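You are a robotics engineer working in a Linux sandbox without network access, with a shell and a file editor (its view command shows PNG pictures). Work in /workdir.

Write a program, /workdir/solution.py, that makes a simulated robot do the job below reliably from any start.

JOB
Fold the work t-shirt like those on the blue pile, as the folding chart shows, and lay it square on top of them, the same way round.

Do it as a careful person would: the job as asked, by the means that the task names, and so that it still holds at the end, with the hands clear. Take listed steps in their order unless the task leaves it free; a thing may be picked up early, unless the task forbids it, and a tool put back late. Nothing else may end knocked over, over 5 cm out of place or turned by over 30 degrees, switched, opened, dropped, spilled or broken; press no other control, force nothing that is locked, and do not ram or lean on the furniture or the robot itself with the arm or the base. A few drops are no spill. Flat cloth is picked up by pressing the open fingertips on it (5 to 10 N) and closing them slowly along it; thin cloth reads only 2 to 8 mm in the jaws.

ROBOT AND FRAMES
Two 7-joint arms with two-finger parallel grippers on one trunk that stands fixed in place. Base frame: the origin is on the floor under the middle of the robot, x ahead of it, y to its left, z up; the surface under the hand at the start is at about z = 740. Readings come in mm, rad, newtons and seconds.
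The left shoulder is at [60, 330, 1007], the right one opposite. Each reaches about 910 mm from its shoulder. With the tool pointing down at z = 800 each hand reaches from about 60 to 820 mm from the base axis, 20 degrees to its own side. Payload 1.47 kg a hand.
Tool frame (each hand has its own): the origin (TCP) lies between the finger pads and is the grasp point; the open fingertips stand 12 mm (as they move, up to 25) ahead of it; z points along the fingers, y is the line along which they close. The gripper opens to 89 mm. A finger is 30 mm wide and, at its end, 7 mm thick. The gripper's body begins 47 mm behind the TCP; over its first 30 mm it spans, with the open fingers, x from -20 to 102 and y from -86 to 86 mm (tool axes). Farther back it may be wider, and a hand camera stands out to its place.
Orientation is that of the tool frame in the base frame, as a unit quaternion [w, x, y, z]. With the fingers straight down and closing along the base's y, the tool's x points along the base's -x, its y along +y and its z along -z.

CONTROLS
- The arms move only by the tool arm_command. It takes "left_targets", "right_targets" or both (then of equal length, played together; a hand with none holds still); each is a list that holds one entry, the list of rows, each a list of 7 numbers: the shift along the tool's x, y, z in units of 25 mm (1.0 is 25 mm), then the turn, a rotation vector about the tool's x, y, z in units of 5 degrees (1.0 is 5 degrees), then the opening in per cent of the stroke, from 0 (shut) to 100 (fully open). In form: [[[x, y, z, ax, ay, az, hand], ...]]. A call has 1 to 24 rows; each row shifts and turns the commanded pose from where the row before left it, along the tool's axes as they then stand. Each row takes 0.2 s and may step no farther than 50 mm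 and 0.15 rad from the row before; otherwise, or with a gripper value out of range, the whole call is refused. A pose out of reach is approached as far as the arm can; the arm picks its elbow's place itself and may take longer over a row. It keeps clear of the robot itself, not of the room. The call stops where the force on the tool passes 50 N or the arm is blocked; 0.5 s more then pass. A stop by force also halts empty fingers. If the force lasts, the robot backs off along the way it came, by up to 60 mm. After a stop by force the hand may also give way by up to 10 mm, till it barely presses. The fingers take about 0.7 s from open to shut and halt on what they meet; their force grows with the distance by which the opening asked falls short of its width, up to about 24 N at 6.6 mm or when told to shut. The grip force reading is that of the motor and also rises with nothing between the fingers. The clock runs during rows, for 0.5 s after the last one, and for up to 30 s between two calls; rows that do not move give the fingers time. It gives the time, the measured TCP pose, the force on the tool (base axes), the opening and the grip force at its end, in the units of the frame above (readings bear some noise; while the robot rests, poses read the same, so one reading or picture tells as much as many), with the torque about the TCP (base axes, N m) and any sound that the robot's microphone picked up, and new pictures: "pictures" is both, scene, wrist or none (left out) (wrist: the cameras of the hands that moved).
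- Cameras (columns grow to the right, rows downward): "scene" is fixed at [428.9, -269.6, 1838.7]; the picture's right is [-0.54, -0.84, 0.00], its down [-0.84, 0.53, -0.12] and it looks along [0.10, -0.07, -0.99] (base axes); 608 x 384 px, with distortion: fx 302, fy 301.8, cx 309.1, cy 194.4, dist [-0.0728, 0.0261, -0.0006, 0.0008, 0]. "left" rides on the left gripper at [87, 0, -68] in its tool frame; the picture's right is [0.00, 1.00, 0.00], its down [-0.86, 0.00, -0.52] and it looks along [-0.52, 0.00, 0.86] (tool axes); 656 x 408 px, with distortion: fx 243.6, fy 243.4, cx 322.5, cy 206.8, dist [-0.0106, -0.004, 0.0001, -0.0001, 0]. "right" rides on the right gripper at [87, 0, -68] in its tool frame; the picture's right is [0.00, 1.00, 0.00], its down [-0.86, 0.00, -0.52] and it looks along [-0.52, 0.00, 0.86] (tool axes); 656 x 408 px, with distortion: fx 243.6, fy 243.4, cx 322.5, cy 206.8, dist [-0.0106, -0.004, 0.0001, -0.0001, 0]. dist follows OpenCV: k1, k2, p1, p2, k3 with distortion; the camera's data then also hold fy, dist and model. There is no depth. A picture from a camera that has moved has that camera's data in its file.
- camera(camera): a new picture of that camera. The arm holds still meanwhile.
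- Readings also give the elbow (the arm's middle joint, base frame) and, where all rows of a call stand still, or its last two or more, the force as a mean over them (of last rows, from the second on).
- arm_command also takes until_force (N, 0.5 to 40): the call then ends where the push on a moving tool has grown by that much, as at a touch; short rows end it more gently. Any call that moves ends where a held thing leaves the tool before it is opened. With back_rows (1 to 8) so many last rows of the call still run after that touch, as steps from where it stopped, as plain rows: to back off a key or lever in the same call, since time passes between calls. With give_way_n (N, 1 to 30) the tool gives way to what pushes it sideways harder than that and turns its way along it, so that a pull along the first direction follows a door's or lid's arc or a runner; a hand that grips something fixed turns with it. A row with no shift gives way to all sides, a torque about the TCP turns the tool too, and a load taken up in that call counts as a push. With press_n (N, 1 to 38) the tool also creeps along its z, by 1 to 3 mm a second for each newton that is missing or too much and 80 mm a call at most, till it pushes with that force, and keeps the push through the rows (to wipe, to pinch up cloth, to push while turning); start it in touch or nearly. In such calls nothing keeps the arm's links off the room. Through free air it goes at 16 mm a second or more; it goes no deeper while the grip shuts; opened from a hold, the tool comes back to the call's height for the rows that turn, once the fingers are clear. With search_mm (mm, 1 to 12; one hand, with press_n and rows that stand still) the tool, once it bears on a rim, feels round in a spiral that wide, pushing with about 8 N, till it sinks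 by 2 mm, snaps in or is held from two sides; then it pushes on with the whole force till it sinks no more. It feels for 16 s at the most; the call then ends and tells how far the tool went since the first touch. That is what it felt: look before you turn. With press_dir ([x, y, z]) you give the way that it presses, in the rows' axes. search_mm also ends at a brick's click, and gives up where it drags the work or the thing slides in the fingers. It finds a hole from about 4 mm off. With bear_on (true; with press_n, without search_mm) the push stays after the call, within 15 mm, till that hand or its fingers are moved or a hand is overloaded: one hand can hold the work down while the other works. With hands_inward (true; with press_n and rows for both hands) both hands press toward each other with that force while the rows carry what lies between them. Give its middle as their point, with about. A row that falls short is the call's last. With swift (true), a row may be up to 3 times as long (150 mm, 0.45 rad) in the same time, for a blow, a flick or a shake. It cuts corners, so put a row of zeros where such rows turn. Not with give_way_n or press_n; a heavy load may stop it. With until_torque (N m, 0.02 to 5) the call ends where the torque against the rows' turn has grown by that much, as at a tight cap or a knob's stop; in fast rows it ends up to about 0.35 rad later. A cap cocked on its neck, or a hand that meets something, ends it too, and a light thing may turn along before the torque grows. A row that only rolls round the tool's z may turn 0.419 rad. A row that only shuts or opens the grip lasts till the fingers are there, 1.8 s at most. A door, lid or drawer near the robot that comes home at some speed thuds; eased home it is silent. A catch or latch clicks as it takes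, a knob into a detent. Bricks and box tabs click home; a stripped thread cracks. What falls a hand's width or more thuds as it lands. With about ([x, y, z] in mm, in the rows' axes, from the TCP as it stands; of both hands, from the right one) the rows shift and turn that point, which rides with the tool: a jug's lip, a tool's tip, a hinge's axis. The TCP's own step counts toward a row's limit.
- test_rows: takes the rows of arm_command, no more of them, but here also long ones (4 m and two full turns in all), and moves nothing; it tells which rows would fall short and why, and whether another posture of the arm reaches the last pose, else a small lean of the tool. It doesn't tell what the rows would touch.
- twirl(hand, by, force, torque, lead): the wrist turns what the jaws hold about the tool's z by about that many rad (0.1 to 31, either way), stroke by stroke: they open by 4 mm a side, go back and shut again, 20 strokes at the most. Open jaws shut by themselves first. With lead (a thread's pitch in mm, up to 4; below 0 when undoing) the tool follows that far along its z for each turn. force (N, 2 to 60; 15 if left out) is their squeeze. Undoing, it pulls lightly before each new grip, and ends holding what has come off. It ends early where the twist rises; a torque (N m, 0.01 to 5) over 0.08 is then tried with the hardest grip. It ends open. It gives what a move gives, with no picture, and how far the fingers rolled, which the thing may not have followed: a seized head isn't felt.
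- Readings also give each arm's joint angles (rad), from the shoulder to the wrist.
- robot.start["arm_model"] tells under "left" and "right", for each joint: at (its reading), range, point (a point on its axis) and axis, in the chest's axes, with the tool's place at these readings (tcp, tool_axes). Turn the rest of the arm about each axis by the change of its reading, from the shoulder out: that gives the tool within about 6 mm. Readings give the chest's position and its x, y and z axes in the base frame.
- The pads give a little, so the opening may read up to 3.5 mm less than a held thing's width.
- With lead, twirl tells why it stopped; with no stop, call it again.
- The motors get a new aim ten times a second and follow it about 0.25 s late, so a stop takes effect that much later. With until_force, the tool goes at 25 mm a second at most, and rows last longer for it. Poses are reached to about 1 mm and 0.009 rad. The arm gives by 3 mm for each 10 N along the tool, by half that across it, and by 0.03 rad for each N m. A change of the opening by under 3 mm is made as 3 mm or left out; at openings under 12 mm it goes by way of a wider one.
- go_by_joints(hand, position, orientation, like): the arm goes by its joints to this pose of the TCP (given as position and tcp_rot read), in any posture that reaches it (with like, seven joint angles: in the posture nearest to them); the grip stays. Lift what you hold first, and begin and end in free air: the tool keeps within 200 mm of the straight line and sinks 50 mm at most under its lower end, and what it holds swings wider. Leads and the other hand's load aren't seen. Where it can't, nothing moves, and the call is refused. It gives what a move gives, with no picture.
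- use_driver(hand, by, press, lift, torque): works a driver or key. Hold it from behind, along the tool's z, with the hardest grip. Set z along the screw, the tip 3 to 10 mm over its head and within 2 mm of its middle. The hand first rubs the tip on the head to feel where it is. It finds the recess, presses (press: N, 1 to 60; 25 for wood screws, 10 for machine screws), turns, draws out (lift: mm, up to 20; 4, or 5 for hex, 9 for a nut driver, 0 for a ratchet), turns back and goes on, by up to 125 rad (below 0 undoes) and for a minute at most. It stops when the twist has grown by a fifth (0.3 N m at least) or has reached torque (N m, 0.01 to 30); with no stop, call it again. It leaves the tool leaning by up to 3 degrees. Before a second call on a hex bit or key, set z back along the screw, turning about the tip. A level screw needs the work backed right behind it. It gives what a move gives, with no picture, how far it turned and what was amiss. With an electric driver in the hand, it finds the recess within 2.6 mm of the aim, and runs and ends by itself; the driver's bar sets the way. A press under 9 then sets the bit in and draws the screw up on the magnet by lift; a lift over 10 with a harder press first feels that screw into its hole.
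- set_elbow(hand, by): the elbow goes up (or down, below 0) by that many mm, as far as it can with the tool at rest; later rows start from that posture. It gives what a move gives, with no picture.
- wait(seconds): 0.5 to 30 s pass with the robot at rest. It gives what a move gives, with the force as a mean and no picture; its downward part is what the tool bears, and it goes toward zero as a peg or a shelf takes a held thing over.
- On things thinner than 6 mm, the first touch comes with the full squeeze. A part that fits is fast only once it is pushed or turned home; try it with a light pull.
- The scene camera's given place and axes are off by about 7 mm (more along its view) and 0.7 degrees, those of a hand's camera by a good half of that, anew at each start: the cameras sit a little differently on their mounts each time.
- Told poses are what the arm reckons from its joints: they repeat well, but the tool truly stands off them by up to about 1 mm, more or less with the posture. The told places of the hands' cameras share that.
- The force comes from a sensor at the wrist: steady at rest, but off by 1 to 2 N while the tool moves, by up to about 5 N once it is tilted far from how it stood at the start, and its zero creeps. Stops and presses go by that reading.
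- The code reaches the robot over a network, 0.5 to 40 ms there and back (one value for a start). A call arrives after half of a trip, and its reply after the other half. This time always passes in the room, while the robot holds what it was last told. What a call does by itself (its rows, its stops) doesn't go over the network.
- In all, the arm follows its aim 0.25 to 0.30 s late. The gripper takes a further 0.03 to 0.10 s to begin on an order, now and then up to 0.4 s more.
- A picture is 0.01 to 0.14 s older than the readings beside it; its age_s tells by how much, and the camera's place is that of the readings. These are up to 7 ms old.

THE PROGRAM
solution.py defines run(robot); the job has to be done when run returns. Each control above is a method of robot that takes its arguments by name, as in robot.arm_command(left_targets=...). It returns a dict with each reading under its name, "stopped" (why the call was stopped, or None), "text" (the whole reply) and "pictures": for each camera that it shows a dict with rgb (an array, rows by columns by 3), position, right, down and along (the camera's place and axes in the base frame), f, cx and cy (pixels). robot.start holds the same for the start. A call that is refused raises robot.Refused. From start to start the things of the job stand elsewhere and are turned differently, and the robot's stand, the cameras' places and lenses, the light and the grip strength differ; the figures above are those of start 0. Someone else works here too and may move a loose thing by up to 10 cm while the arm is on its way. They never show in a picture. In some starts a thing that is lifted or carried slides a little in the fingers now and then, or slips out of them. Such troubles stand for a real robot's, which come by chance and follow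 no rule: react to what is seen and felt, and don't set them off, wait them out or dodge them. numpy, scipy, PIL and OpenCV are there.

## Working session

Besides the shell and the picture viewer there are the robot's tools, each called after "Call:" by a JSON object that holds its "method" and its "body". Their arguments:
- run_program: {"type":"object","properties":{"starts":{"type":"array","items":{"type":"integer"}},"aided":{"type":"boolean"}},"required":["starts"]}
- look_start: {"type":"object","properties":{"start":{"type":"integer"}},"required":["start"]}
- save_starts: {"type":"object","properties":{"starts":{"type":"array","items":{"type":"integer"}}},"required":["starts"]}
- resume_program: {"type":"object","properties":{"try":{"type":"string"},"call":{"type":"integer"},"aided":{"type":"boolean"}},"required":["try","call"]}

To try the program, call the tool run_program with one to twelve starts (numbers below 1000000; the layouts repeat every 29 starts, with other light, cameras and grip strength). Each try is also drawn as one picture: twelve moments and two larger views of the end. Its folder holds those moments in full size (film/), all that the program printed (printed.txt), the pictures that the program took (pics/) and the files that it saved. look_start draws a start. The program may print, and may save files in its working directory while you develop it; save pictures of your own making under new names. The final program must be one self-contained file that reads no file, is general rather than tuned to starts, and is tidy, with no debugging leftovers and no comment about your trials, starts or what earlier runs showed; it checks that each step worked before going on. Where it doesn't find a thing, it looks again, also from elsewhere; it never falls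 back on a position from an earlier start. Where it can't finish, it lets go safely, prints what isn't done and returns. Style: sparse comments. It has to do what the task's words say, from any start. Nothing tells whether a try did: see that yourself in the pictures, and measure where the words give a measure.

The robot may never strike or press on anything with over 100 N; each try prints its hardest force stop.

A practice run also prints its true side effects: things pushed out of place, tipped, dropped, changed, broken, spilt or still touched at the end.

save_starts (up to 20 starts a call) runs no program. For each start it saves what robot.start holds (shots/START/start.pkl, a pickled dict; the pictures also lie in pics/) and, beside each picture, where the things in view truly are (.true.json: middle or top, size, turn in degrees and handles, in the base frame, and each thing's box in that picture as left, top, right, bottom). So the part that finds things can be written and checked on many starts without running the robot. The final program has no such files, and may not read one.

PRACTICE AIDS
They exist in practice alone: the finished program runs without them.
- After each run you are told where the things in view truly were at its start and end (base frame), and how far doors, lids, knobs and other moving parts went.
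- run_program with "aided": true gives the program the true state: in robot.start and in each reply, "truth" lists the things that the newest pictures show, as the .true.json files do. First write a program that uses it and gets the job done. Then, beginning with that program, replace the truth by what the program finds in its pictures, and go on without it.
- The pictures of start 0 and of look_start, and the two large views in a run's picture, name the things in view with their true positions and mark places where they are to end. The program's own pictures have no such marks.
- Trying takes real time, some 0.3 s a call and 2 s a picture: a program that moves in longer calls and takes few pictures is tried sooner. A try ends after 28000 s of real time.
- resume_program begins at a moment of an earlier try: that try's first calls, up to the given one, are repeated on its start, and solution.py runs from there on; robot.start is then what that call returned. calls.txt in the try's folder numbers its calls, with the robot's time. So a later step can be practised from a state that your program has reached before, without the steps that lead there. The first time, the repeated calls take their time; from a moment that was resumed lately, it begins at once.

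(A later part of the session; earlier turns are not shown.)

```bash
cd /workdir/dev && ls -la && cat mk.sh p0_head.py p1_arms.py
```

```text
total 156
drwxr-xr-x 2 agent agent 4096 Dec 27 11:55 .
drwxr-xr-x 9 agent agent 4096 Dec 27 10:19 ..
-rw-r--r-- 1 agent agent 2266 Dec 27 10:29 chain.py
-rw-r--r-- 1 agent agent 1910 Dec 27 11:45 dbg.py
-rw-r--r-- 1 agent agent 1347 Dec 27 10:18 e1.py
-rw-r--r-- 1 agent agent 1252 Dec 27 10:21 e2.py
-rw-r--r-- 1 agent agent 2386 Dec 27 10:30 e3.py
-rw-r--r-- 1 agent agent  579 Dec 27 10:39 e4.py
-rw-r--r-- 1 agent agent  735 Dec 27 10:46 e5.py
-rw-r--r-- 1 agent agent  956 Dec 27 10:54 e6.py
-rw-r--r-- 1 agent agent 2766 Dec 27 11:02 e7.py
-rw-r--r-- 1 agent agent 1097 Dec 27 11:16 e8.py
-rw-r--r-- 1 agent agent 1432 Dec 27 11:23 e9.py
-rw-r--r-- 1 agent agent 8317 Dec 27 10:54 lib0.py
-rwxr-xr-x 1 agent agent   99 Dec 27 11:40 mk.sh
-rw-r--r-- 1 agent agent 1850 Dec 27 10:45 mo.py
-rw-r--r-- 1 agent agent 2112 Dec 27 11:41 off.py
-rw-r--r-- 1 agent agent  660 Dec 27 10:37 ov.py
-rw-r--r-- 1 agent agent  876 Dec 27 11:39 p0_head.py
-rw-r--r-- 1 agent agent 8760 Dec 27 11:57 p1_arms.py
-rw-r--r-- 1 agent agent 5507 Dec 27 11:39 p2_eyes.py
-rw-r--r-- 1 agent agent 5068 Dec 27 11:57 p3_find.py
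-rw-r--r-- 1 agent agent 2809 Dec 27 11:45 p4_hands.py
-rw-r--r-- 1 agent agent  782 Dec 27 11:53 pv.py
-rw-r--r-- 1 agent agent  643 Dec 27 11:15 raw.py
-rw-r--r-- 1 agent agent  321 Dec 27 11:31 t1.py
-rw-r--r-- 1 agent agent  782 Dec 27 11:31 t2.py
-rw-r--r-- 1 agent agent 2777 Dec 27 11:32 t3.py
-rw-r--r-- 1 agent agent 1000 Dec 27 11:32 t4.py
-rw-r--r-- 1 agent agent  715 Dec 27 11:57 t5.py
-rw-r--r-- 1 agent agent  905 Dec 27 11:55 t6.py
-rw-r--r-- 1 agent agent 1956 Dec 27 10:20 tl.py
-rw-r--r-- 1 agent agent 2508 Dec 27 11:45 x1.py
#!/bin/bash
cd /workdir/dev; cat "$@" > ../solution.py; python3 -m py_compile ../solution.py; date
"""Fold the work t-shirt as the chart shows and lay it on the pile.

Lengths are mm and angles degrees, in the base frame, unless said otherwise.
"""
import math
import re

import cv2
import numpy as np
from scipy import ndimage
from scipy.optimize import least_squares, minimize
from scipy.spatial.transform import Rotation

HANDS = ("left", "right")
SHOULDER = {"left": np.array([60.0, 330.0, 1007.0]), "right": np.array([60.0, -330.0, 1007.0])}
TABLE = 740.0
OPEN = 89.0


class Trouble(Exception):
    """A step did not work."""


def unit(angle):
    return np.array([math.cos(math.radians(angle)), math.sin(math.radians(angle))])


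def heading(v):
    return math.degrees(math.atan2(v[1], v[0]))


def wrap(angle, middle=0.0, period=360.0):
    return (angle - middle + period / 2) % period - period / 2 + middle


def length(v):
    return np.linalg.norm(v, axis=-1)


# ---------------------------------------------------------------- arms

def pose(xy, z, yaw, gap, lean=(0.0, 0.0)):
    """Middle of the fingertips, turn about the vertical, jaw gap, and the way the tips lean."""
    return np.array([xy[0], xy[1], z, yaw, gap, lean[0], lean[1]], float)


def changed(p, shift=(0.0, 0.0), z=None, yaw=None, gap=None, lean=None):
    return pose(p[:2] + shift, p[2] if z is None else z, p[3] if yaw is None else yaw,
                p[4] if gap is None else gap, p[5:] if lean is None else lean)


def tip_length(gap):
    return np.interp(gap, [0, 30, 45, 60, 75, OPEN], [24.6, 24.6, 23.6, 21.0, 17.0, 12.5])


def tool_axis(lean):
    size = np.radians(length(lean))[..., None]
    return np.concatenate([np.radians(lean) * np.sinc(size / np.pi), -np.cos(size)], -1)


def tool_poses(hand, poses):
    """TCP positions and rotations for poses; the tool leans as far as the reach demands."""
    poses = np.atleast_2d(poses)
    tips, back = poses[:, :3] - SHOULDER[hand], 247.0 + tip_length(poses[:, 4])
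    outward = tips[:, :2] / length(tips[:, :2])[:, None]
    extra = np.arange(0.0, 110.0, 0.5)
    axis = tool_axis(poses[:, None, 5:] + extra[:, None] * outward[:, None])
    wrist = tips[:, None] - back[:, None, None] * axis
    along = (wrist * axis).sum(-1)
    stretch = np.hypot(along, length(wrist - along[..., None] * axis) - 76.0)
    allowed = -axis[..., 2] > np.cos(np.radians(np.minimum(42.0 + 0.4 * (poses[:, 2:3] - TABLE), 110.0)))
    stretch[:, 1:][~allowed[:, 1:]] = np.inf
    more = extra[np.maximum(stretch, 620.0).argmin(1)]
    beyond = np.maximum(stretch.min(1) - 622.0, 0.0)
    cramped = np.clip(220.0 - length(wrist[:, 0, :2]), 0.0, 120.0) * (tips[:, 2] < 0)
    lean = poses[:, 5:] + (more - np.degrees(cramped / back))[:, None] * outward
    reached = poses[:, :3] - np.c_[beyond[:, None] * outward, 0 * beyond]
    tilt = Rotation.from_rotvec(np.c_[lean[:, 1], -lean[:, 0], 0 * more], degrees=True)
    turn = tilt * Rotation.from_euler("z", poses[:, 3], degrees=True) * Rotation.from_rotvec([0, np.pi, 0])
    return reached - tip_length(poses[:, 4])[:, None] * tool_axis(lean), turn


def lowest(hand, p):
    """How far the lowest finger corner lies under the middle of the fingertips."""
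    axes = tool_poses(hand, p)[1][0].as_matrix()
    return 14.0 * abs(axes[2, 0]) + (p[4] / 2 + 6.0) * abs(axes[2, 1])


def jaw_yaw(hand, closing, camera):
    """Yaw that closes the jaws along one heading, with the camera nearest to another."""
    yaw = wrap(closing + 90.0, camera + 180.0, 180.0)
    return wrap(yaw, 180.0 if hand == "left" else -180.0)


class Arms:
    """Plays paths of poses as rows and keeps track of where the hands were sent."""

    def __init__(self, robot):
        self.robot, self.reply = robot, robot.start
        self.sent = {h: self.measured(h) for h in HANDS}
        self.at = {h: self.read_pose(h, 0.0, self.gap(h)) for h in HANDS}

    def measured(self, hand):
        w, x, y, z = self.reply[hand + "_tcp_rot"]
        return np.array(self.reply[hand + "_position"], float), Rotation.from_quat([x, y, z, w])

    def gap(self, hand):
        return self.reply[hand + "_width"]

    def force(self, hand):
        return np.array(self.reply[hand + "_wrist_force"], float)

    def read_pose(self, hand, near_yaw, gap):
        place, turn = self.measured(hand)
        axis = turn.apply([0, 0, 1])
        lean = unit(heading(axis)) * math.degrees(math.acos(np.clip(-axis[2], -1, 1)))
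        upright = Rotation.from_rotvec([-lean[1], lean[0], 0], degrees=True) * turn
        tip = place + tip_length(gap) * axis
        return pose(tip, tip[2], wrap(heading(upright.apply([-1, 0, 0])), near_yaw), gap, lean)

    def miss(self, hand):
        return length(self.measured(hand)[0] - tool_poses(hand, self.at[hand])[0][0])

    def sample(self, start, goals, step, least):
        """Poses from start to goals, spaced so that no row is too long for any hand."""
        share = np.linspace(0, 1, 25)
        cost = np.full(24, 1e-6)
        for h, goal in goals.items():
            places, turns = tool_poses(h, start[h] + share[:, None] * (goal - start[h]))
            angles = (turns[:-1].inv() * turns[1:]).magnitude()
            roll_only = abs(goal[3] - start[h][3]) / 24 * math.pi / 180
            cost = np.maximum(cost, np.maximum(length(np.diff(places, axis=0)) / step,
                                               np.maximum(angles, roll_only) / 0.13))
        total = np.r_[0, np.cumsum(cost)]
        count = max(least, math.ceil(total[-1] - 0.02))
        shares = np.interp(np.linspace(0, total[-1], count + 1)[1:], total, share)
        return [{h: start[h] + s * (goals[h] - start[h]) for h in goals} for s in shares]

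    def move(self, *legs, step=46.0, pictures=None, **options):
        """Each leg maps hands to poses, and may hold its own "step" and least number of "rows"."""
        hands = [h for h in HANDS if any(h in leg for leg in legs)]
        here, path = {h: self.at[h] for h in hands}, []
        for leg in legs:
            goals = {h: leg.get(h, here[h]) for h in hands}
            path += self.sample(here, goals, leg.get("step", step), leg.get("rows", 1))
            here = goals
        shortfalls = 0
        while path:
            done = self.send(path[:24], pictures if len(path) <= 24 else None, options)
            if self.reply["stopped"] and "out of reach" not in self.reply["stopped"]:
                if "until_force" in options:
                    return self.reply
                raise Trouble("a move was stopped: " + self.reply["stopped"])
            shortfalls += done < len(path[:24])
            if shortfalls > 5:
                raise Trouble("an arm cannot get where it should")
            path = path[done + 2 * (done < len(path[:24])):] or path[-1:] * (done < len(path[:24]))
        return self.reply

    def send(self, path, pictures, options):
        """One call; gives how many poses of the path were passed."""
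        hands = list(path[0])
        aims = {h: tool_poses(h, [p[h] for p in path]) for h in hands}
        rows, now, passed = {h: [] for h in hands}, {h: self.sent[h] for h in hands}, []
        for k, poses in enumerate(path):
            shift = {h: aims[h][0][k] - now[h][0] for h in hands}
            turn = {h: (now[h][1].inv() * aims[h][1][k]).as_rotvec() for h in hands}
            parts = max(1, *(math.ceil(max(length(shift[h]) / 49.5, length(turn[h]) / 0.148)) for h in hands))
            for part in range(parts):
                if len(passed) == 24:
                    break
                for h in hands:
                    place, axes = now[h]
                    rows[h].append([*axes.inv().apply(shift[h] / parts) / 25.0, *np.degrees(turn[h] / parts) / 5.0,
                                    np.clip(100.0 * poses[h][4] / OPEN, 0.0, 100.0)])
                    now[h] = place + shift[h] / parts, axes * Rotation.from_rotvec(turn[h] / parts)
                passed.append(k + (part == parts - 1))
        targets = {h + "_targets": [np.array(rows[h]).tolist()] for h in hands}
        self.reply = self.robot.arm_command(**targets, **options, **({"pictures": pictures} if pictures else {}))
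        short = re.search(r"out of reach.*?row (\d+)", self.reply["text"])
        done = passed[int(short.group(1)) - 1] if short else passed[-1]
        for h in hands:
            self.at[h] = path[max(done, 1) - 1][h]
            place, axes = self.measured(h)
            if short or self.reply["stopped"]:
                self.sent[h] = place, axes
                if not short:
                    self.at[h] = self.read_pose(h, self.at[h][3], self.at[h][4])
            elif length(self.force(h)) < 2.5:
                drift = (now[h][1].inv() * axes).as_rotvec()
                self.sent[h] = (now[h][0] + place) / 2, now[h][1] * Rotation.from_rotvec(drift / 2)
            else:
                self.sent[h] = now[h]
        return done

    def reposture(self, hand, goal):
        """Go to a pose in free air with the elbow straight above the arm."""
        (place,), turn = tool_poses(hand, goal)
        side = -1.0 if hand == "left" else 1.0
        bearing = heading(place - SHOULDER[hand])
        like = [math.radians(side * bearing), -0.1, 0.0, 1.7, 0.0, 1.5,
                math.radians(side * (bearing - goal[3]) - 180.0)]
        x, y, z, w = turn[0].as_quat().tolist()
        try:
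            self.reply = self.robot.go_by_joints(hand=hand, position=place.tolist(), orientation=[w, x, y, z], like=like)
        except self.robot.Refused:
            return self.move({hand: goal})
        self.sent[hand] = self.measured(hand)
        self.at[hand] = changed(goal, gap=self.at[hand][4])
        return self.reply
```

```bash
cd /workdir/dev && cat p2_eyes.py p3_find.py p4_hands.py dbg.py x1.py
```

```text
# ---------------------------------------------------------------- cameras

CAMERA_PLACE = np.array([86.5, 0.0, -68.4])
CAMERA_AXES = np.array([[0, 1, 0], [-0.8561, 0, -0.5168], [-0.5168, 0, 0.8561]])
CELL = 2.0
ORIGIN = np.array([100.0, -1000.0])
GRID = ORIGIN + CELL * np.stack(np.mgrid[:476, :876], -1).astype(np.float32)


def pixels(picture, points):
    """Pixel places of points given in a camera's axes."""
    depth = np.maximum(points[..., 2:], 1.0)
    xy = np.clip(points[..., :2] / depth, -2.0, 2.0)
    r2 = (xy * xy).sum(-1, keepdims=True)
    k1, k2 = picture["dist"][:2]
    return xy * (1 + k1 * r2 + k2 * r2 * r2) * [picture["f"], picture["fy"]] + [picture["cx"], picture["cy"]]


def probe(image, uv):
    return ndimage.map_coordinates(image, [uv[..., 1], uv[..., 0]], order=1, mode="nearest")


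def in_camera(points, mount):
    """Tool-frame points in the axes of a hand camera that is off its mount by (shift, turn)."""
    return (points - CAMERA_PLACE - mount[:3]) @ CAMERA_AXES.T @ Rotation.from_rotvec(mount[3:]).as_matrix()


def find_mount(picture):
    """How a hand camera sits on its mount, from the outline of the open fingers in its picture."""
    edges = [((12, 45.1, 11.9), (-12, 45.1, 11.9), 10), ((-15.6, 45.1, 8), (-15.6, 45.1, -15), 10),
             ((14.2, 48.1, 11.9), (14.2, 51.1, 11.9), 5), ((15, 52.2, 9), (15, 52.2, -2), 7)]
    points = np.concatenate([np.linspace(a, b, n) * [1, s, 1] for s in (1, -1) for a, b, n in edges])
    ways = np.concatenate([np.tile(np.subtract(b, a) * [1, s, 1], (n, 1)) for s in (1, -1) for a, b, n in edges])

    def seen(p, mount=np.zeros(6)):
        return pixels(picture, in_camera(p, mount))

    normal = (seen(points + 0.01 * ways) - seen(points))[:, ::-1] * [1, -1]
    inside = seen(np.sign(points) * [0, 46, 0] + [5, 0, 0])
    normal *= (np.sign(((seen(points) - inside) * normal).sum(1)) / length(normal))[:, None]
    light = picture["rgb"].max(2).astype(np.float32)
    soft, sharp = cv2.GaussianBlur(np.log(light + 8), (0, 0), 1.5), cv2.GaussianBlur(light, (0, 0), 0.7)
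    shifts = np.mgrid[-14:14.1:1.4, -14:14.1:1.4, -14:14.1:1.4].reshape(3, -1).T
    uv = seen(points - shifts[:, None])
    contrast = np.clip(probe(soft, uv + 2.5 * normal) - probe(soft, uv - 2.5 * normal), -0.3, 0.6).mean(1)
    if contrast.max() < 0.4:
        return None
    mount, span = np.r_[shifts[contrast.argmax()], 0, 0, 0], np.arange(-4, 4.01, 0.25)
    for _ in range(2):
        line = seen(points, mount)[:, None] + span[:, None] * normal[:, None]
        rise = probe(sharp, line + normal[:, None]) - probe(sharp, line - normal[:, None])
        weight = np.clip(rise - 0.6 * rise.max(1, keepdims=True), 0, None)[..., None] + 1e-9
        edge = (weight * line).sum(1) / weight.sum(1)
        mount = least_squares(lambda m: np.r_[((seen(points, m) - edge) * normal).sum(1), m[:3] / 8, m[3:] / 0.005],
                              mount, loss="soft_l1", f_scale=0.5).x
    return mount


class View:
    """One picture of a hand camera, with the camera's place corrected for its mount."""

    def __init__(self, picture, mount):
        self.picture = picture
        told = np.array([picture["right"], picture["down"], picture["along"]])
        self.place = picture["position"] + mount[:3] @ CAMERA_AXES.T @ told
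        self.axes = Rotation.from_rotvec(mount[3:]).as_matrix().T @ told
        self.rgb = picture["rgb"].astype(np.float32)
        self.clear = np.full(self.rgb.shape[:2], 255, np.uint8)
        for s in (1, -1):
            finger = np.array([(x, s * y, z) for x in (-19, 19) for y, z in ((42, 15), (56, 15), (42, -40), (85, -40))])
            cv2.fillConvexPoly(self.clear, cv2.convexHull(pixels(picture, in_camera(finger, mount)).astype(np.int32)), 0)
        self.clear[335:] = 0
        self.clear = cv2.erode(self.clear, np.ones((5, 5), np.uint8), borderValue=0)

    def project(self, xy, z):
        points = np.concatenate([xy, np.broadcast_to(z, xy.shape[:-1])[..., None]], -1)
        return pixels(self.picture, (points - self.place) @ self.axes.T)


def cells(xy):
    return (np.asarray(xy) - ORIGIN)[..., ::-1] / CELL


class Plan:
    """A top view of the plane at height z, each place taken from the picture that sees it most squarely."""

    def __init__(self, views, z=TABLE + 4):
        self.views = views
        self.rgb = np.zeros(GRID.shape[:2] + (3,), np.float32)
        self.cloth = np.zeros(GRID.shape[:2], bool)
        best = np.zeros(GRID.shape[:2])
        for view in views:
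            uv = view.project(GRID, z).astype(np.float32)
            rgb = cv2.remap(view.rgb, uv, None, cv2.INTER_LINEAR)
            clear = cv2.remap(view.clear, uv, None, cv2.INTER_NEAREST) > 0
            worth = clear / np.hypot(length(GRID - view.place[:2]), 0.5 * (view.place[2] - z))
            take = worth > best
            self.rgb[take], self.cloth[take], best[take] = rgb[take], is_blue(rgb, clear)[take], worth[take]
        self.seen = best > 0
        self.cloth = ndimage.binary_opening(self.cloth, iterations=1)


def is_blue(rgb, valid):
    red, green, blue = np.moveaxis(cv2.GaussianBlur(rgb, (0, 0), 0.6), -1, 0)
    tint = (blue - red) / (red + green + blue + 20)
    cloth, table = valid & (tint > 0.08) & (blue > 1.12 * green), valid & (tint < -0.01)
    if cloth.sum() < 200 or table.sum() < 200:
        return cloth
    limit = 0.6 * np.median(tint[table]) + 0.4 * np.median(tint[cloth])
    return valid & (tint > max(limit, 0.03)) & (blue > 1.04 * green)


# ---------------------------------------------------------------- finding things

# The flat shirt: across from its middle, and down from the collar's points.
TOP_LINE = np.array([(0, 20), (45, 15), (79, 0), (200, 83), (356, 208)], float)
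SEAM = TOP_LINE[3]
PILE_SIZE = np.array([372.0, 286.0])
PILE_TOP = TABLE + 59


class Frame:
    """Garment coordinates: a runs to the left when looking toward the collar, b toward the hem."""

    def __init__(self, origin, angle):
        self.origin, self.angle = np.array(origin, float), angle
        self.up, self.left = unit(angle), unit(angle + 90)

    def at(self, a, b):
        return self.origin + np.multiply.outer(a, self.left) - np.multiply.outer(b, self.up)

    def of(self, xy):
        return np.stack([(xy - self.origin) @ self.left, (self.origin - xy) @ self.up], -1)


def blobs(plan, least=300e2):
    """Cloth regions of at least that area, largest first."""
    labels, count = ndimage.label(plan.cloth)
    masks = [ndimage.binary_fill_holes(labels == k) for k in 1 + np.flatnonzero(
        np.bincount(labels.ravel(), minlength=count + 1)[1:] * CELL ** 2 > least)]
    return sorted(masks, key=np.sum, reverse=True)


def depth_map(mask):
    """Distance into a region from its outline; negative outside."""
    inside, outside = (cv2.distanceTransform(m.astype(np.uint8), cv2.DIST_L2, 5) for m in (mask, ~mask))
    return CELL * np.where(mask, inside - 0.5, 0.5 - outside)


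def outline_along(depth, start, way, span=70.0):
    """Where the region ends, going from start along a unit direction; None if not within span."""
    steps = np.arange(-span, span, 0.5)
    inside = probe(depth, cells(start + steps[:, None] * way)) > 0
    ends = steps[:-1][inside[:-1] & ~inside[1:]]
    return start + way * ends[np.abs(ends).argmin()] if len(ends) else None


def table_edges(plan):
    """The x of the table's near edge and the y of its left edge."""
    red = np.where(plan.seen & ~plan.cloth, np.log(plan.rgb[..., 0] + 10), np.nan)
    xs, ys = GRID[2:-2, 0, 0], GRID[0, 2:-2, 1]
    ahead = np.nan_to_num(red[4:] - red[:-4])[:, (GRID[0, :, 1] > -600) & (GRID[0, :, 1] < 400)].clip(0, 0.4).mean(1)
    aside = np.nan_to_num(red[:, :-4] - red[:, 4:])[(GRID[:, 0, 0] > 350) & (GRID[:, 0, 0] < 850)].clip(0, 0.4).mean(0)
    return xs[(xs < 420) & (ahead > 0.2)].max(initial=xs[0]) - CELL, ys[(ys > 350) & (aside > 0.2)].min(initial=ys[-1]) + CELL


def top_line(reach):
    """Points and outward normals along the shirt's top outline, out to a = +-reach."""
    a = np.arange(-reach, reach + 1.0, 10.0)
    b = np.interp(np.abs(a), *TOP_LINE.T)
    normal = np.c_[np.gradient(b, a), -np.ones_like(a)]
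    return np.c_[a, b], normal / length(normal)[:, None]


def find_shoulders(mask):
    """The frame that puts collar, shoulders and sleeve tops on the region's outline, and the share that fits."""
    depth = depth_map(mask)
    points, normal = top_line(330)

    def fit(frame, width):
        off = [probe(depth, cells(frame.at(*(points + s * normal).T))) + s for s in (-12, 12)]
        return np.exp(-0.5 * (off[0] ** 2 + off[1] ** 2) / width ** 2).mean()

    rim = GRID[::3, ::3][np.abs(depth[::3, ::3]) < 3]
    options = []
    for angle in range(0, 360, 4):
        frame = Frame((0, 0), angle)
        origins = rim - frame.at(*TOP_LINE[2])
        off = [probe(depth, cells(origins[:, None] + frame.at(*(points + s * normal)[::2].T))) + s for s in (-12, 12)]
        score = np.exp(-0.5 * (off[0] ** 2 + off[1] ** 2) / 12 ** 2).mean(1)
        options.append((score.max(), *origins[score.argmax()], angle))
    fits = [minimize(lambda v: -fit(Frame(v[:2], v[2]), 7.0), v[1:], method="Nelder-Mead",
                     options={"initial_simplex": v[1:] + np.r_[np.zeros((1, 3)), np.diag([5, 5, 2])], "xatol": 0.1, "fatol": 1e-3})
            for v in np.array(sorted(options, reverse=True)[:8])]
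    best = min(fits, key=lambda f: f.fun)
    return Frame(best.x[:2], wrap(best.x[2])), -best.fun


def fit_outline(depth, guess, points, normal, width=8.0):
    """The frame near the guess that puts the points on a region's outline, and the share that fits."""
    def fit(v, width):
        frame = Frame(v[:2], v[2])
        off = [probe(depth, cells(frame.at(*(points + s * normal).T))) + s for s in (-6, 6)]
        return -np.exp(-0.25 * (off[0] ** 2 + off[1] ** 2) / width ** 2).mean()

    v = np.r_[guess.origin, guess.angle]
    for w in (3 * width, width):
        best = minimize(fit, v, args=(w,), method="Nelder-Mead",
                        options={"initial_simplex": v + np.r_[np.zeros((1, 3)), np.diag([6, 6, 1.5])], "xatol": 0.05, "fatol": 1e-4})
        v = best.x
    return Frame(v[:2], v[2]), -best.fun


def sides(half, first, last):
    """Points and outward normals along both sides of a garment."""
    b = np.arange(first, last + 1.0, 20.0)
    points = np.concatenate([np.c_[0 * b + s * half, b] for s in (1, -1)])
    return points, np.c_[np.sign(points[:, 0]), 0 * points[:, 0]]


def joined(*parts):
    return [np.concatenate(p) for p in zip(*parts)]


# ---------------------------------------------------------------- handling cloth

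class Worker:
    def __init__(self, robot):
        self.arms = Arms(robot)
        self.mounts = {h: find_mount(robot.start["pictures"][h]) for h in HANDS}

    def views(self):
        pictures = self.arms.reply["pictures"]
        for h in HANDS:
            if h in pictures and self.mounts[h] is None and self.arms.gap(h) > OPEN - 1:
                self.mounts[h] = find_mount(pictures[h])
        return [View(pictures[h], np.zeros(6) if self.mounts[h] is None else self.mounts[h]) for h in HANDS if h in pictures]

    def look(self, left, right):
        """Pictures from both hands, high over two places."""
        at = self.arms.at
        goals = {"left": pose(left, 1190, 270, OPEN, (0, 14)), "right": pose(right, 1190, -90, OPEN, (0, 14))}
        self.arms.move({h: changed(at[h], z=max(at[h][2], 880)) for h in HANDS}, goals, {"rows": 2}, pictures="wrist")
        return self.views()

    def pinch(self, grips, force=6.5):
        """Press the open fingertips on the cloth and close them along it; gives the hands that hold cloth."""
        arms = self.arms
        floor = {h: TABLE + 1.5 + lowest(h, changed(g, z=TABLE)) for h, g in grips.items()}
        arms.move({h: changed(g, z=floor[h] + 70) for h, g in grips.items()},
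                  {h: changed(g, z=floor[h] + 25) for h, g in grips.items()} | {"rows": 2})
        free = {h: arms.force(h)[2] for h in grips}
        arms.move({h: changed(g, z=floor[h] + 8) for h, g in grips.items()},
                  {h: changed(g, z=floor[h]) for h, g in grips.items()} | {"rows": 2})
        push = {h: arms.force(h)[2] - free[h] for h in grips}
        log("   touch", {h: (round(push[h], 1), round(arms.read_pose(h, 0, grips[h][4])[2] - floor[h], 1)) for h in grips})
        level = {h: floor[h] + np.clip(0.3 * (push[h] - force), -3.0, 8.0) - lowest(h, arms.at[h]) for h in grips}
        legs = []
        for k, share in enumerate([1, 0.75, 0.5, 0.25, 0, 0, 0]):
            shut = {h: changed(g, z=TABLE, yaw=g[3] + 1.5 * (k % 2), gap=share * g[4]) for h, g in grips.items()}
            legs.append({h: changed(p, z=level[h] + lowest(h, p)) for h, p in shut.items()})
        arms.move(*legs)
        note(arms, "shut")
        return [h for h in grips if arms.gap(h) > 0.7]

    def release(self, ways, follow=30.0, gap=40.0):
        """Open the hands and draw them off along their ways, then up."""
        at = self.arms.at
        self.arms.move({h: changed(at[h], gap=gap) for h in ways} | {"rows": 2},
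                       {h: changed(at[h], follow * w, z=at[h][2] + 5, gap=gap) for h, w in ways.items()} | {"step": 25},
                       {h: changed(at[h], (follow + 10) * w, z=at[h][2] + 90, gap=gap) for h, w in ways.items()})

import pickle, time
T0 = time.time()
def log(*a):
    with open("log.txt", "a") as f:
        print(*a, file=f)

def truth(r):
    t = r.get("truth") or []
    t = t["things"] if isinstance(t, dict) else t
    return next((x for x in t if x["name"] == "work t-shirt"), None)

CALLS = [0]
def note(A, tag):
    r = A.reply
    t = truth(r)
    log("%-8s t=%.0f real=%d" % (tag, r["time_s"], time.time() - T0), " | ".join("%s w=%.1f g=%.0f Fz=%.1f miss=%.1f" % (h[0], r[h + "_width"], r[h + "_grip_force"], A.force(h)[2], A.miss(h)) for h in HANDS),
          *([np.array(t["own_corners"], int).tolist(), np.array(t["neck"], int).tolist(), t["top_z"], t["lies_open"]] if t else []))

_send = Arms.send
def send(self, path, pictures, options):
    done = _send(self, path, pictures, options)
    for line in self.reply["text"].split("\n"):
        if not line.startswith(("time_s", "left_", "right_", "chest", "truth", "left joints", "right joints")) and not (self.reply["stopped"] and "until_force" in options):
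            log("  !", "t=%.1f" % self.reply["time_s"], line[:220])
    return done
Arms.send = send

STARTS = {0: [453.4, 91.3, 1034.2], 1: [476.3, 120.6, 981.5], 2: [440.2, 141.6, 1007.2], 3: [427.2, 178.3, 1044.0], 4: [491.4, 209.5, 994.7], 5: [545.8, 307.7, 983.3], 6: [426.1, 181.1, 1023.9], 7: [432.3, 165.4, 1009.5], 8: [372.7, 120.4, 1072.1], 9: [432.6, 164.5, 1039.1], 10: [429.5, 170.7, 1048.8], 11: [443.4, 132.8, 1057.5], 12: [498.5, 199.5, 987.5], 13: [445.6, 216.4, 1008.3], 14: [452.0, 100.6, 996.2], 15: [485.1, 222.0, 998.1], 16: [377.8, 103.1, 1073.3], 17: [447.0, 120.7, 1058.7], 18: [460.0, 48.1, 1008.1], 19: [376.8, 105.3, 1089.9], 20: [456.7, 75.9, 1039.7], 21: [385.3, 72.3, 1052.7], 22: [460.2, 50.6, 1011.3], 23: [445.9, 219.5, 1066.3], 24: [461.8, 28.9, 1012.8], 25: [448.4, 115.2, 985.1], 26: [427.1, 178.2, 1072.0], 27: [389.5, 39.8, 1090.8], 28: [521.0, 95.7, 1029.5]}

def start_no(robot):
    return {453: 0}.get(0) or min(STARTS.items(), key=lambda kv: length(np.array(kv[1]) - robot.start["left_position"]))[0]

def first_look(W):
    A = W.arms
    A.move({h: changed(A.at[h], z=1150) for h in HANDS})
    A.reposture("right", pose((480, -560), 1190, -90, OPEN, (0, 14)))
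    A.reposture("left", pose((520, 420), 1190, 270, OPEN, (0, 14)))
    views = W.look((520, 420), (480, -560)) + W.look((560, 150), (560, -210))
    plan = Plan(views)
    W.near, W.left = table_edges(plan)
    return plan

def lay(W, plan, wide=200, twist=0, splay=0, settle=6, bite=15):
    A = W.arms
    mask = blobs(plan)[0]
    F, score = find_shoulders(mask)
    depth = depth_map(mask)
    grips = {}
    for h, s in (("left", 1), ("right", -1)):
        out = F.angle + s * 36
        edge = outline_along(depth, F.at(s * wide, np.interp(wide, *TOP_LINE.T)), unit(out))
        grips[h] = pose(edge - bite * unit(out), 0, wrap(out - s * 18 - 90, s * 180), 45)
    log("grips", F.origin.round(), round(F.angle), score, {h: g.round() for h, g in grips.items()})
    A.move({h: changed(g, z=950) for h, g in grips.items()})
    W.pinch(grips)
    l, r = grips["left"][:2], grips["right"][:2]
    half, a0 = length(l - r) / 2, heading(l - r)
    def both(c, a, z, hf=half - 1, twist=0, splay=0):
        return {h: pose(np.array(c) + s * hf * unit(a), z, a + s * 180 - s * twist, 0, s * splay * unit(a)) for h, s in (("left", 1), ("right", -1))}
    xc = max(490, W.near + 222)
    y0 = 330 - math.sqrt(815 ** 2 - (xc + half - 60) ** 2)
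    y1 = max(y0 + 610, min(430, W.left - 60))
    log("lay", xc, y0, y1, half)
    A.move(both((l + r) / 2, a0, 830, half - 4), both((520, 50), 90, 1130), both((500, 30), 60, 1340), both((xc, -40), 30, 1370, twist=twist),
           both((xc, y0 + 40), 0, 1370, twist=twist), both((xc, y0), 0, 1365, twist=twist) | {"step": 15}, {"rows": settle}, pictures="both")
    note(A, "hang")
    A.move(both((xc, y0 + 15), 0, 1335, twist=twist), both((xc, y1 - 200), 0, 935, twist=twist, splay=splay), both((xc, y1), 0, 756, half, twist=twist, splay=splay), step=40, pictures="both")
    note(A, "laid")
    W.release({h: unit(90) for h in HANDS})
    plan = Plan(W.look((xc, 265), (xc, -95)))
    note(A, "look")
    return plan

def run(robot):
    n = start_no(robot)
    W = Worker(robot)
    plan = first_look(W)
    opt = {4: {}, 0: {}, 10: dict(twist=35), 22: dict(splay=25), 7: dict(wide=235), 16: dict(twist=-35)}[n]
    log(n, opt)
    lay(W, plan, **opt)
```

```bash
cd /workdir/dev && cat off.py pv.py raw.py; ls /workdir /workdir/runs 2>/dev/null | head -100
```

```text
import sys,glob,os,json,pickle,time
import numpy as np,cv2
from tl import loadpic,sheet
for f in ('p0_head.py','p1_arms.py','p2_eyes.py','p3_find.py'):
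    if os.path.exists('/workdir/dev/'+f): exec(compile(open('/workdir/dev/'+f).read(),f,'exec'))
np.set_printoptions(precision=1,suppress=True,linewidth=170)
def dirs(run): return sorted(glob.glob(f'/workdir/runs/{run}' + ('' if '_' in run else '_*')),key=lambda d:int(d.split('start')[-1]))
_m={}
def mounts(d):
    s=int(d.split('start')[-1])
    cache=f'/tmp/mount{s}.pkl'
    if os.path.exists(cache): return pickle.load(open(cache,'rb'))
    m={}
    for h in HANDS:
        for p in sorted(glob.glob(f'{d}/pics/*_{h}.png'))[:4]:
            m[h]=find_mount(loadpic(p))
            if m[h] is not None: break
    pickle.dump(m,open(cache,'wb')); return m
def groups(d): return sorted({os.path.basename(p)[:3] for p in glob.glob(d+'/pics/*.png') if 'scene' not in p})
def views(d,ns):
    m=mounts(d)
    return [View(loadpic(f'{d}/pics/{n}_{h}'),m[h]) for n in ns for h in HANDS if os.path.exists(f'{d}/pics/{n}_{h}.png')]
class Canvas:
    def __init__(s,plan,X=(130,950),Y=(-400,620),res=2.0,edge=False):
        s.X,s.Y,s.res=X,Y,res
        g=np.stack(np.meshgrid(np.arange(X[1],X[0],-res),np.arange(Y[1],Y[0],-res),indexing='ij'),-1)
        uv=cells(g).astype(np.float32)
        rgb=plan.rgb; med=np.median(rgb[plan.cloth].max(1)) if plan.cloth.any() else 100
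        s.im=np.ascontiguousarray(np.clip(255*(cv2.remap(rgb,uv,None,cv2.INTER_CUBIC).clip(0)*(150/med)/255)**0.9,0,255).astype(np.uint8)[...,::-1])
        if edge:
            m=cv2.remap(plan.cloth.astype(np.uint8),uv,None,cv2.INTER_NEAREST)
            cv2.drawContours(s.im,cv2.findContours(m,cv2.RETR_LIST,cv2.CHAIN_APPROX_NONE)[0],-1,(0,255,255),1)
        from tl import drawgrid; drawgrid(s.im,X,Y,res)
    def px(s,p): return (int(round((s.Y[1]-p[1])/s.res)),int(round((s.X[1]-p[0])/s.res)))
    def dot(s,p,c=(0,255,0),r=3): cv2.circle(s.im,s.px(p),r,c,-1)
    def line(s,P,c=(0,255,0),closed=False): cv2.polylines(s.im,[np.array([s.px(p) for p in P])],closed,c,1,cv2.LINE_AA)
from off import *
# usage: pv.py RUN/sel ...   env X,Y,RES,C,Z
ims=[];labs=[]
X=eval(os.environ.get('X','(150,870)'));Y=eval(os.environ.get('Y','(-260,600)'));res=float(os.environ.get('RES',1.6))
for f in sys.argv[1:]:
    run,_,sel=f.partition('/')
    for d in dirs(run):
        gs=groups(d)
        gs=[g for g in gs if all(json.load(open(p))['position'][2]>float(os.environ.get('H',1000)) for p in glob.glob(f'{d}/pics/{g}_[lr]*t.json'))]
        try: pick=eval('gs['+(sel or ':')+']')
        except IndexError: continue
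        for g in ([pick] if isinstance(pick,str) else pick):
            ims.append(Canvas(Plan(views(d,[g]),float(os.environ.get('Z',744))),X,Y,res).im);labs.append(os.path.basename(d)+'/'+g)
sheet(ims,int(os.environ.get('C',2)),'/workdir/v/a.png',labs)
import sys
from tl import *
from ov import bright
ims=[];labs=[]
for f in sys.argv[1:]:
    run,cam,sel=(f.split('/')+['',''])[:3]
    for d in sorted(glob.glob(f'/workdir/runs/{run}' + ('' if '_' in run else '_*'))):
        ps=sorted(glob.glob(f'{d}/pics/*{cam}.png')); ps=eval('ps['+(sel or ':')+']')
        for p in ([ps] if isinstance(ps,str) else ps):
            s=float(os.environ.get('S',0.7)); ims.append(bright(cv2.resize(cv2.imread(p),None,fx=s,fy=s,interpolation=cv2.INTER_AREA if s<1 else cv2.INTER_CUBIC))); labs.append(os.path.basename(d)+'/'+os.path.basename(p))
sheet(ims,int(os.environ.get('C',4)),'/workdir/v/a.png',labs)
/workdir:
__pycache__
dev
pics
runs
shots
solution.py
start0
v

/workdir/runs:
003_start0
004_start4
005_start10
005_start4
006_start4
007_start4
008_start4
009_start4
010_start4
011_start10
011_start14
011_start16
011_start2
011_start22
011_start24
011_start28
011_start7
012_start4
013_start0
013_start10
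013_start14
013_start16
013_start19
013_start22
013_start24
013_start27
013_start3
013_start4
013_start5
013_start7
014_start0
014_start10
014_start16
014_start22
014_start4
014_start7
```

```bash
cd /workdir/dev && python3 pv.py 014_start22/-1 && cat ../runs/014_start22/log.txt && cat ../runs/014_start22/calls.txt | cut -c1-150
```

```text
22 {'splay': 25}
grips [638. -18.] 19 0.739554226398468 {'left': array([488., 135.,   0., 307.,  45.,   0.,   0.]), 'right': array([ 615., -231.,    0.,  -89.,   45.,    0.,    0.])}
   touch {'left': (np.float64(3.2), np.float64(1.0)), 'right': (np.float64(1.8), np.float64(0.9))}
shut     t=22 real=47 l w=5.9 g=6 Fz=3.9 miss=3.1 | r w=4.5 g=28 Fz=5.9 miss=2.5 [[600, -97, 766], [353, 2, 789], [571, -398, 743], [338, 195, 741]] [622, -27, 743] 798.0 0.45
lay 490 -194.28982132435635 416.0 193.97530660730033
hang     t=31 real=147 l w=3.8 g=27 Fz=-0.4 miss=1.2 | r w=3.8 g=28 Fz=-0.5 miss=0.8 [[705, -155, 759], [281, -147, 754], [219, -163, 1235], [711, -136, 1237]] [491, -243, 1325] 1379.0 0.12
laid     t=36 real=207 l w=3.5 g=28 Fz=0.8 miss=1.3 | r w=3.8 g=28 Fz=-0.2 miss=1.8 [[704, -132, 742], [288, -156, 742], [250, 309, 741], [709, 317, 741]] [486, 425, 774] 797.0 0.84
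look     t=43 real=230 l w=88.9 g=0 Fz=-0.3 miss=1.0 | r w=88.9 g=0 Fz=0.0 miss=0.6 [[704, -132, 742], [288, -156, 742], [250, 309, 741], [709, 317, 741]] [491, 462, 742] 774.0 0.88
1 1.7 s arm_command
2 5.2 s go_by_joints
3 10.4 s go_by_joints
4 11.8 s arm_command
5 14.6 s arm_command
6 17.0 s arm_command
7 18.6 s arm_command
8 19.8 s arm_command
9 21.8 s arm_command
10 27.2 s arm_command
11 30.6 s arm_command
12 36.3 s arm_command
13 38.4 s arm_command
14 42.6 s arm_command
```

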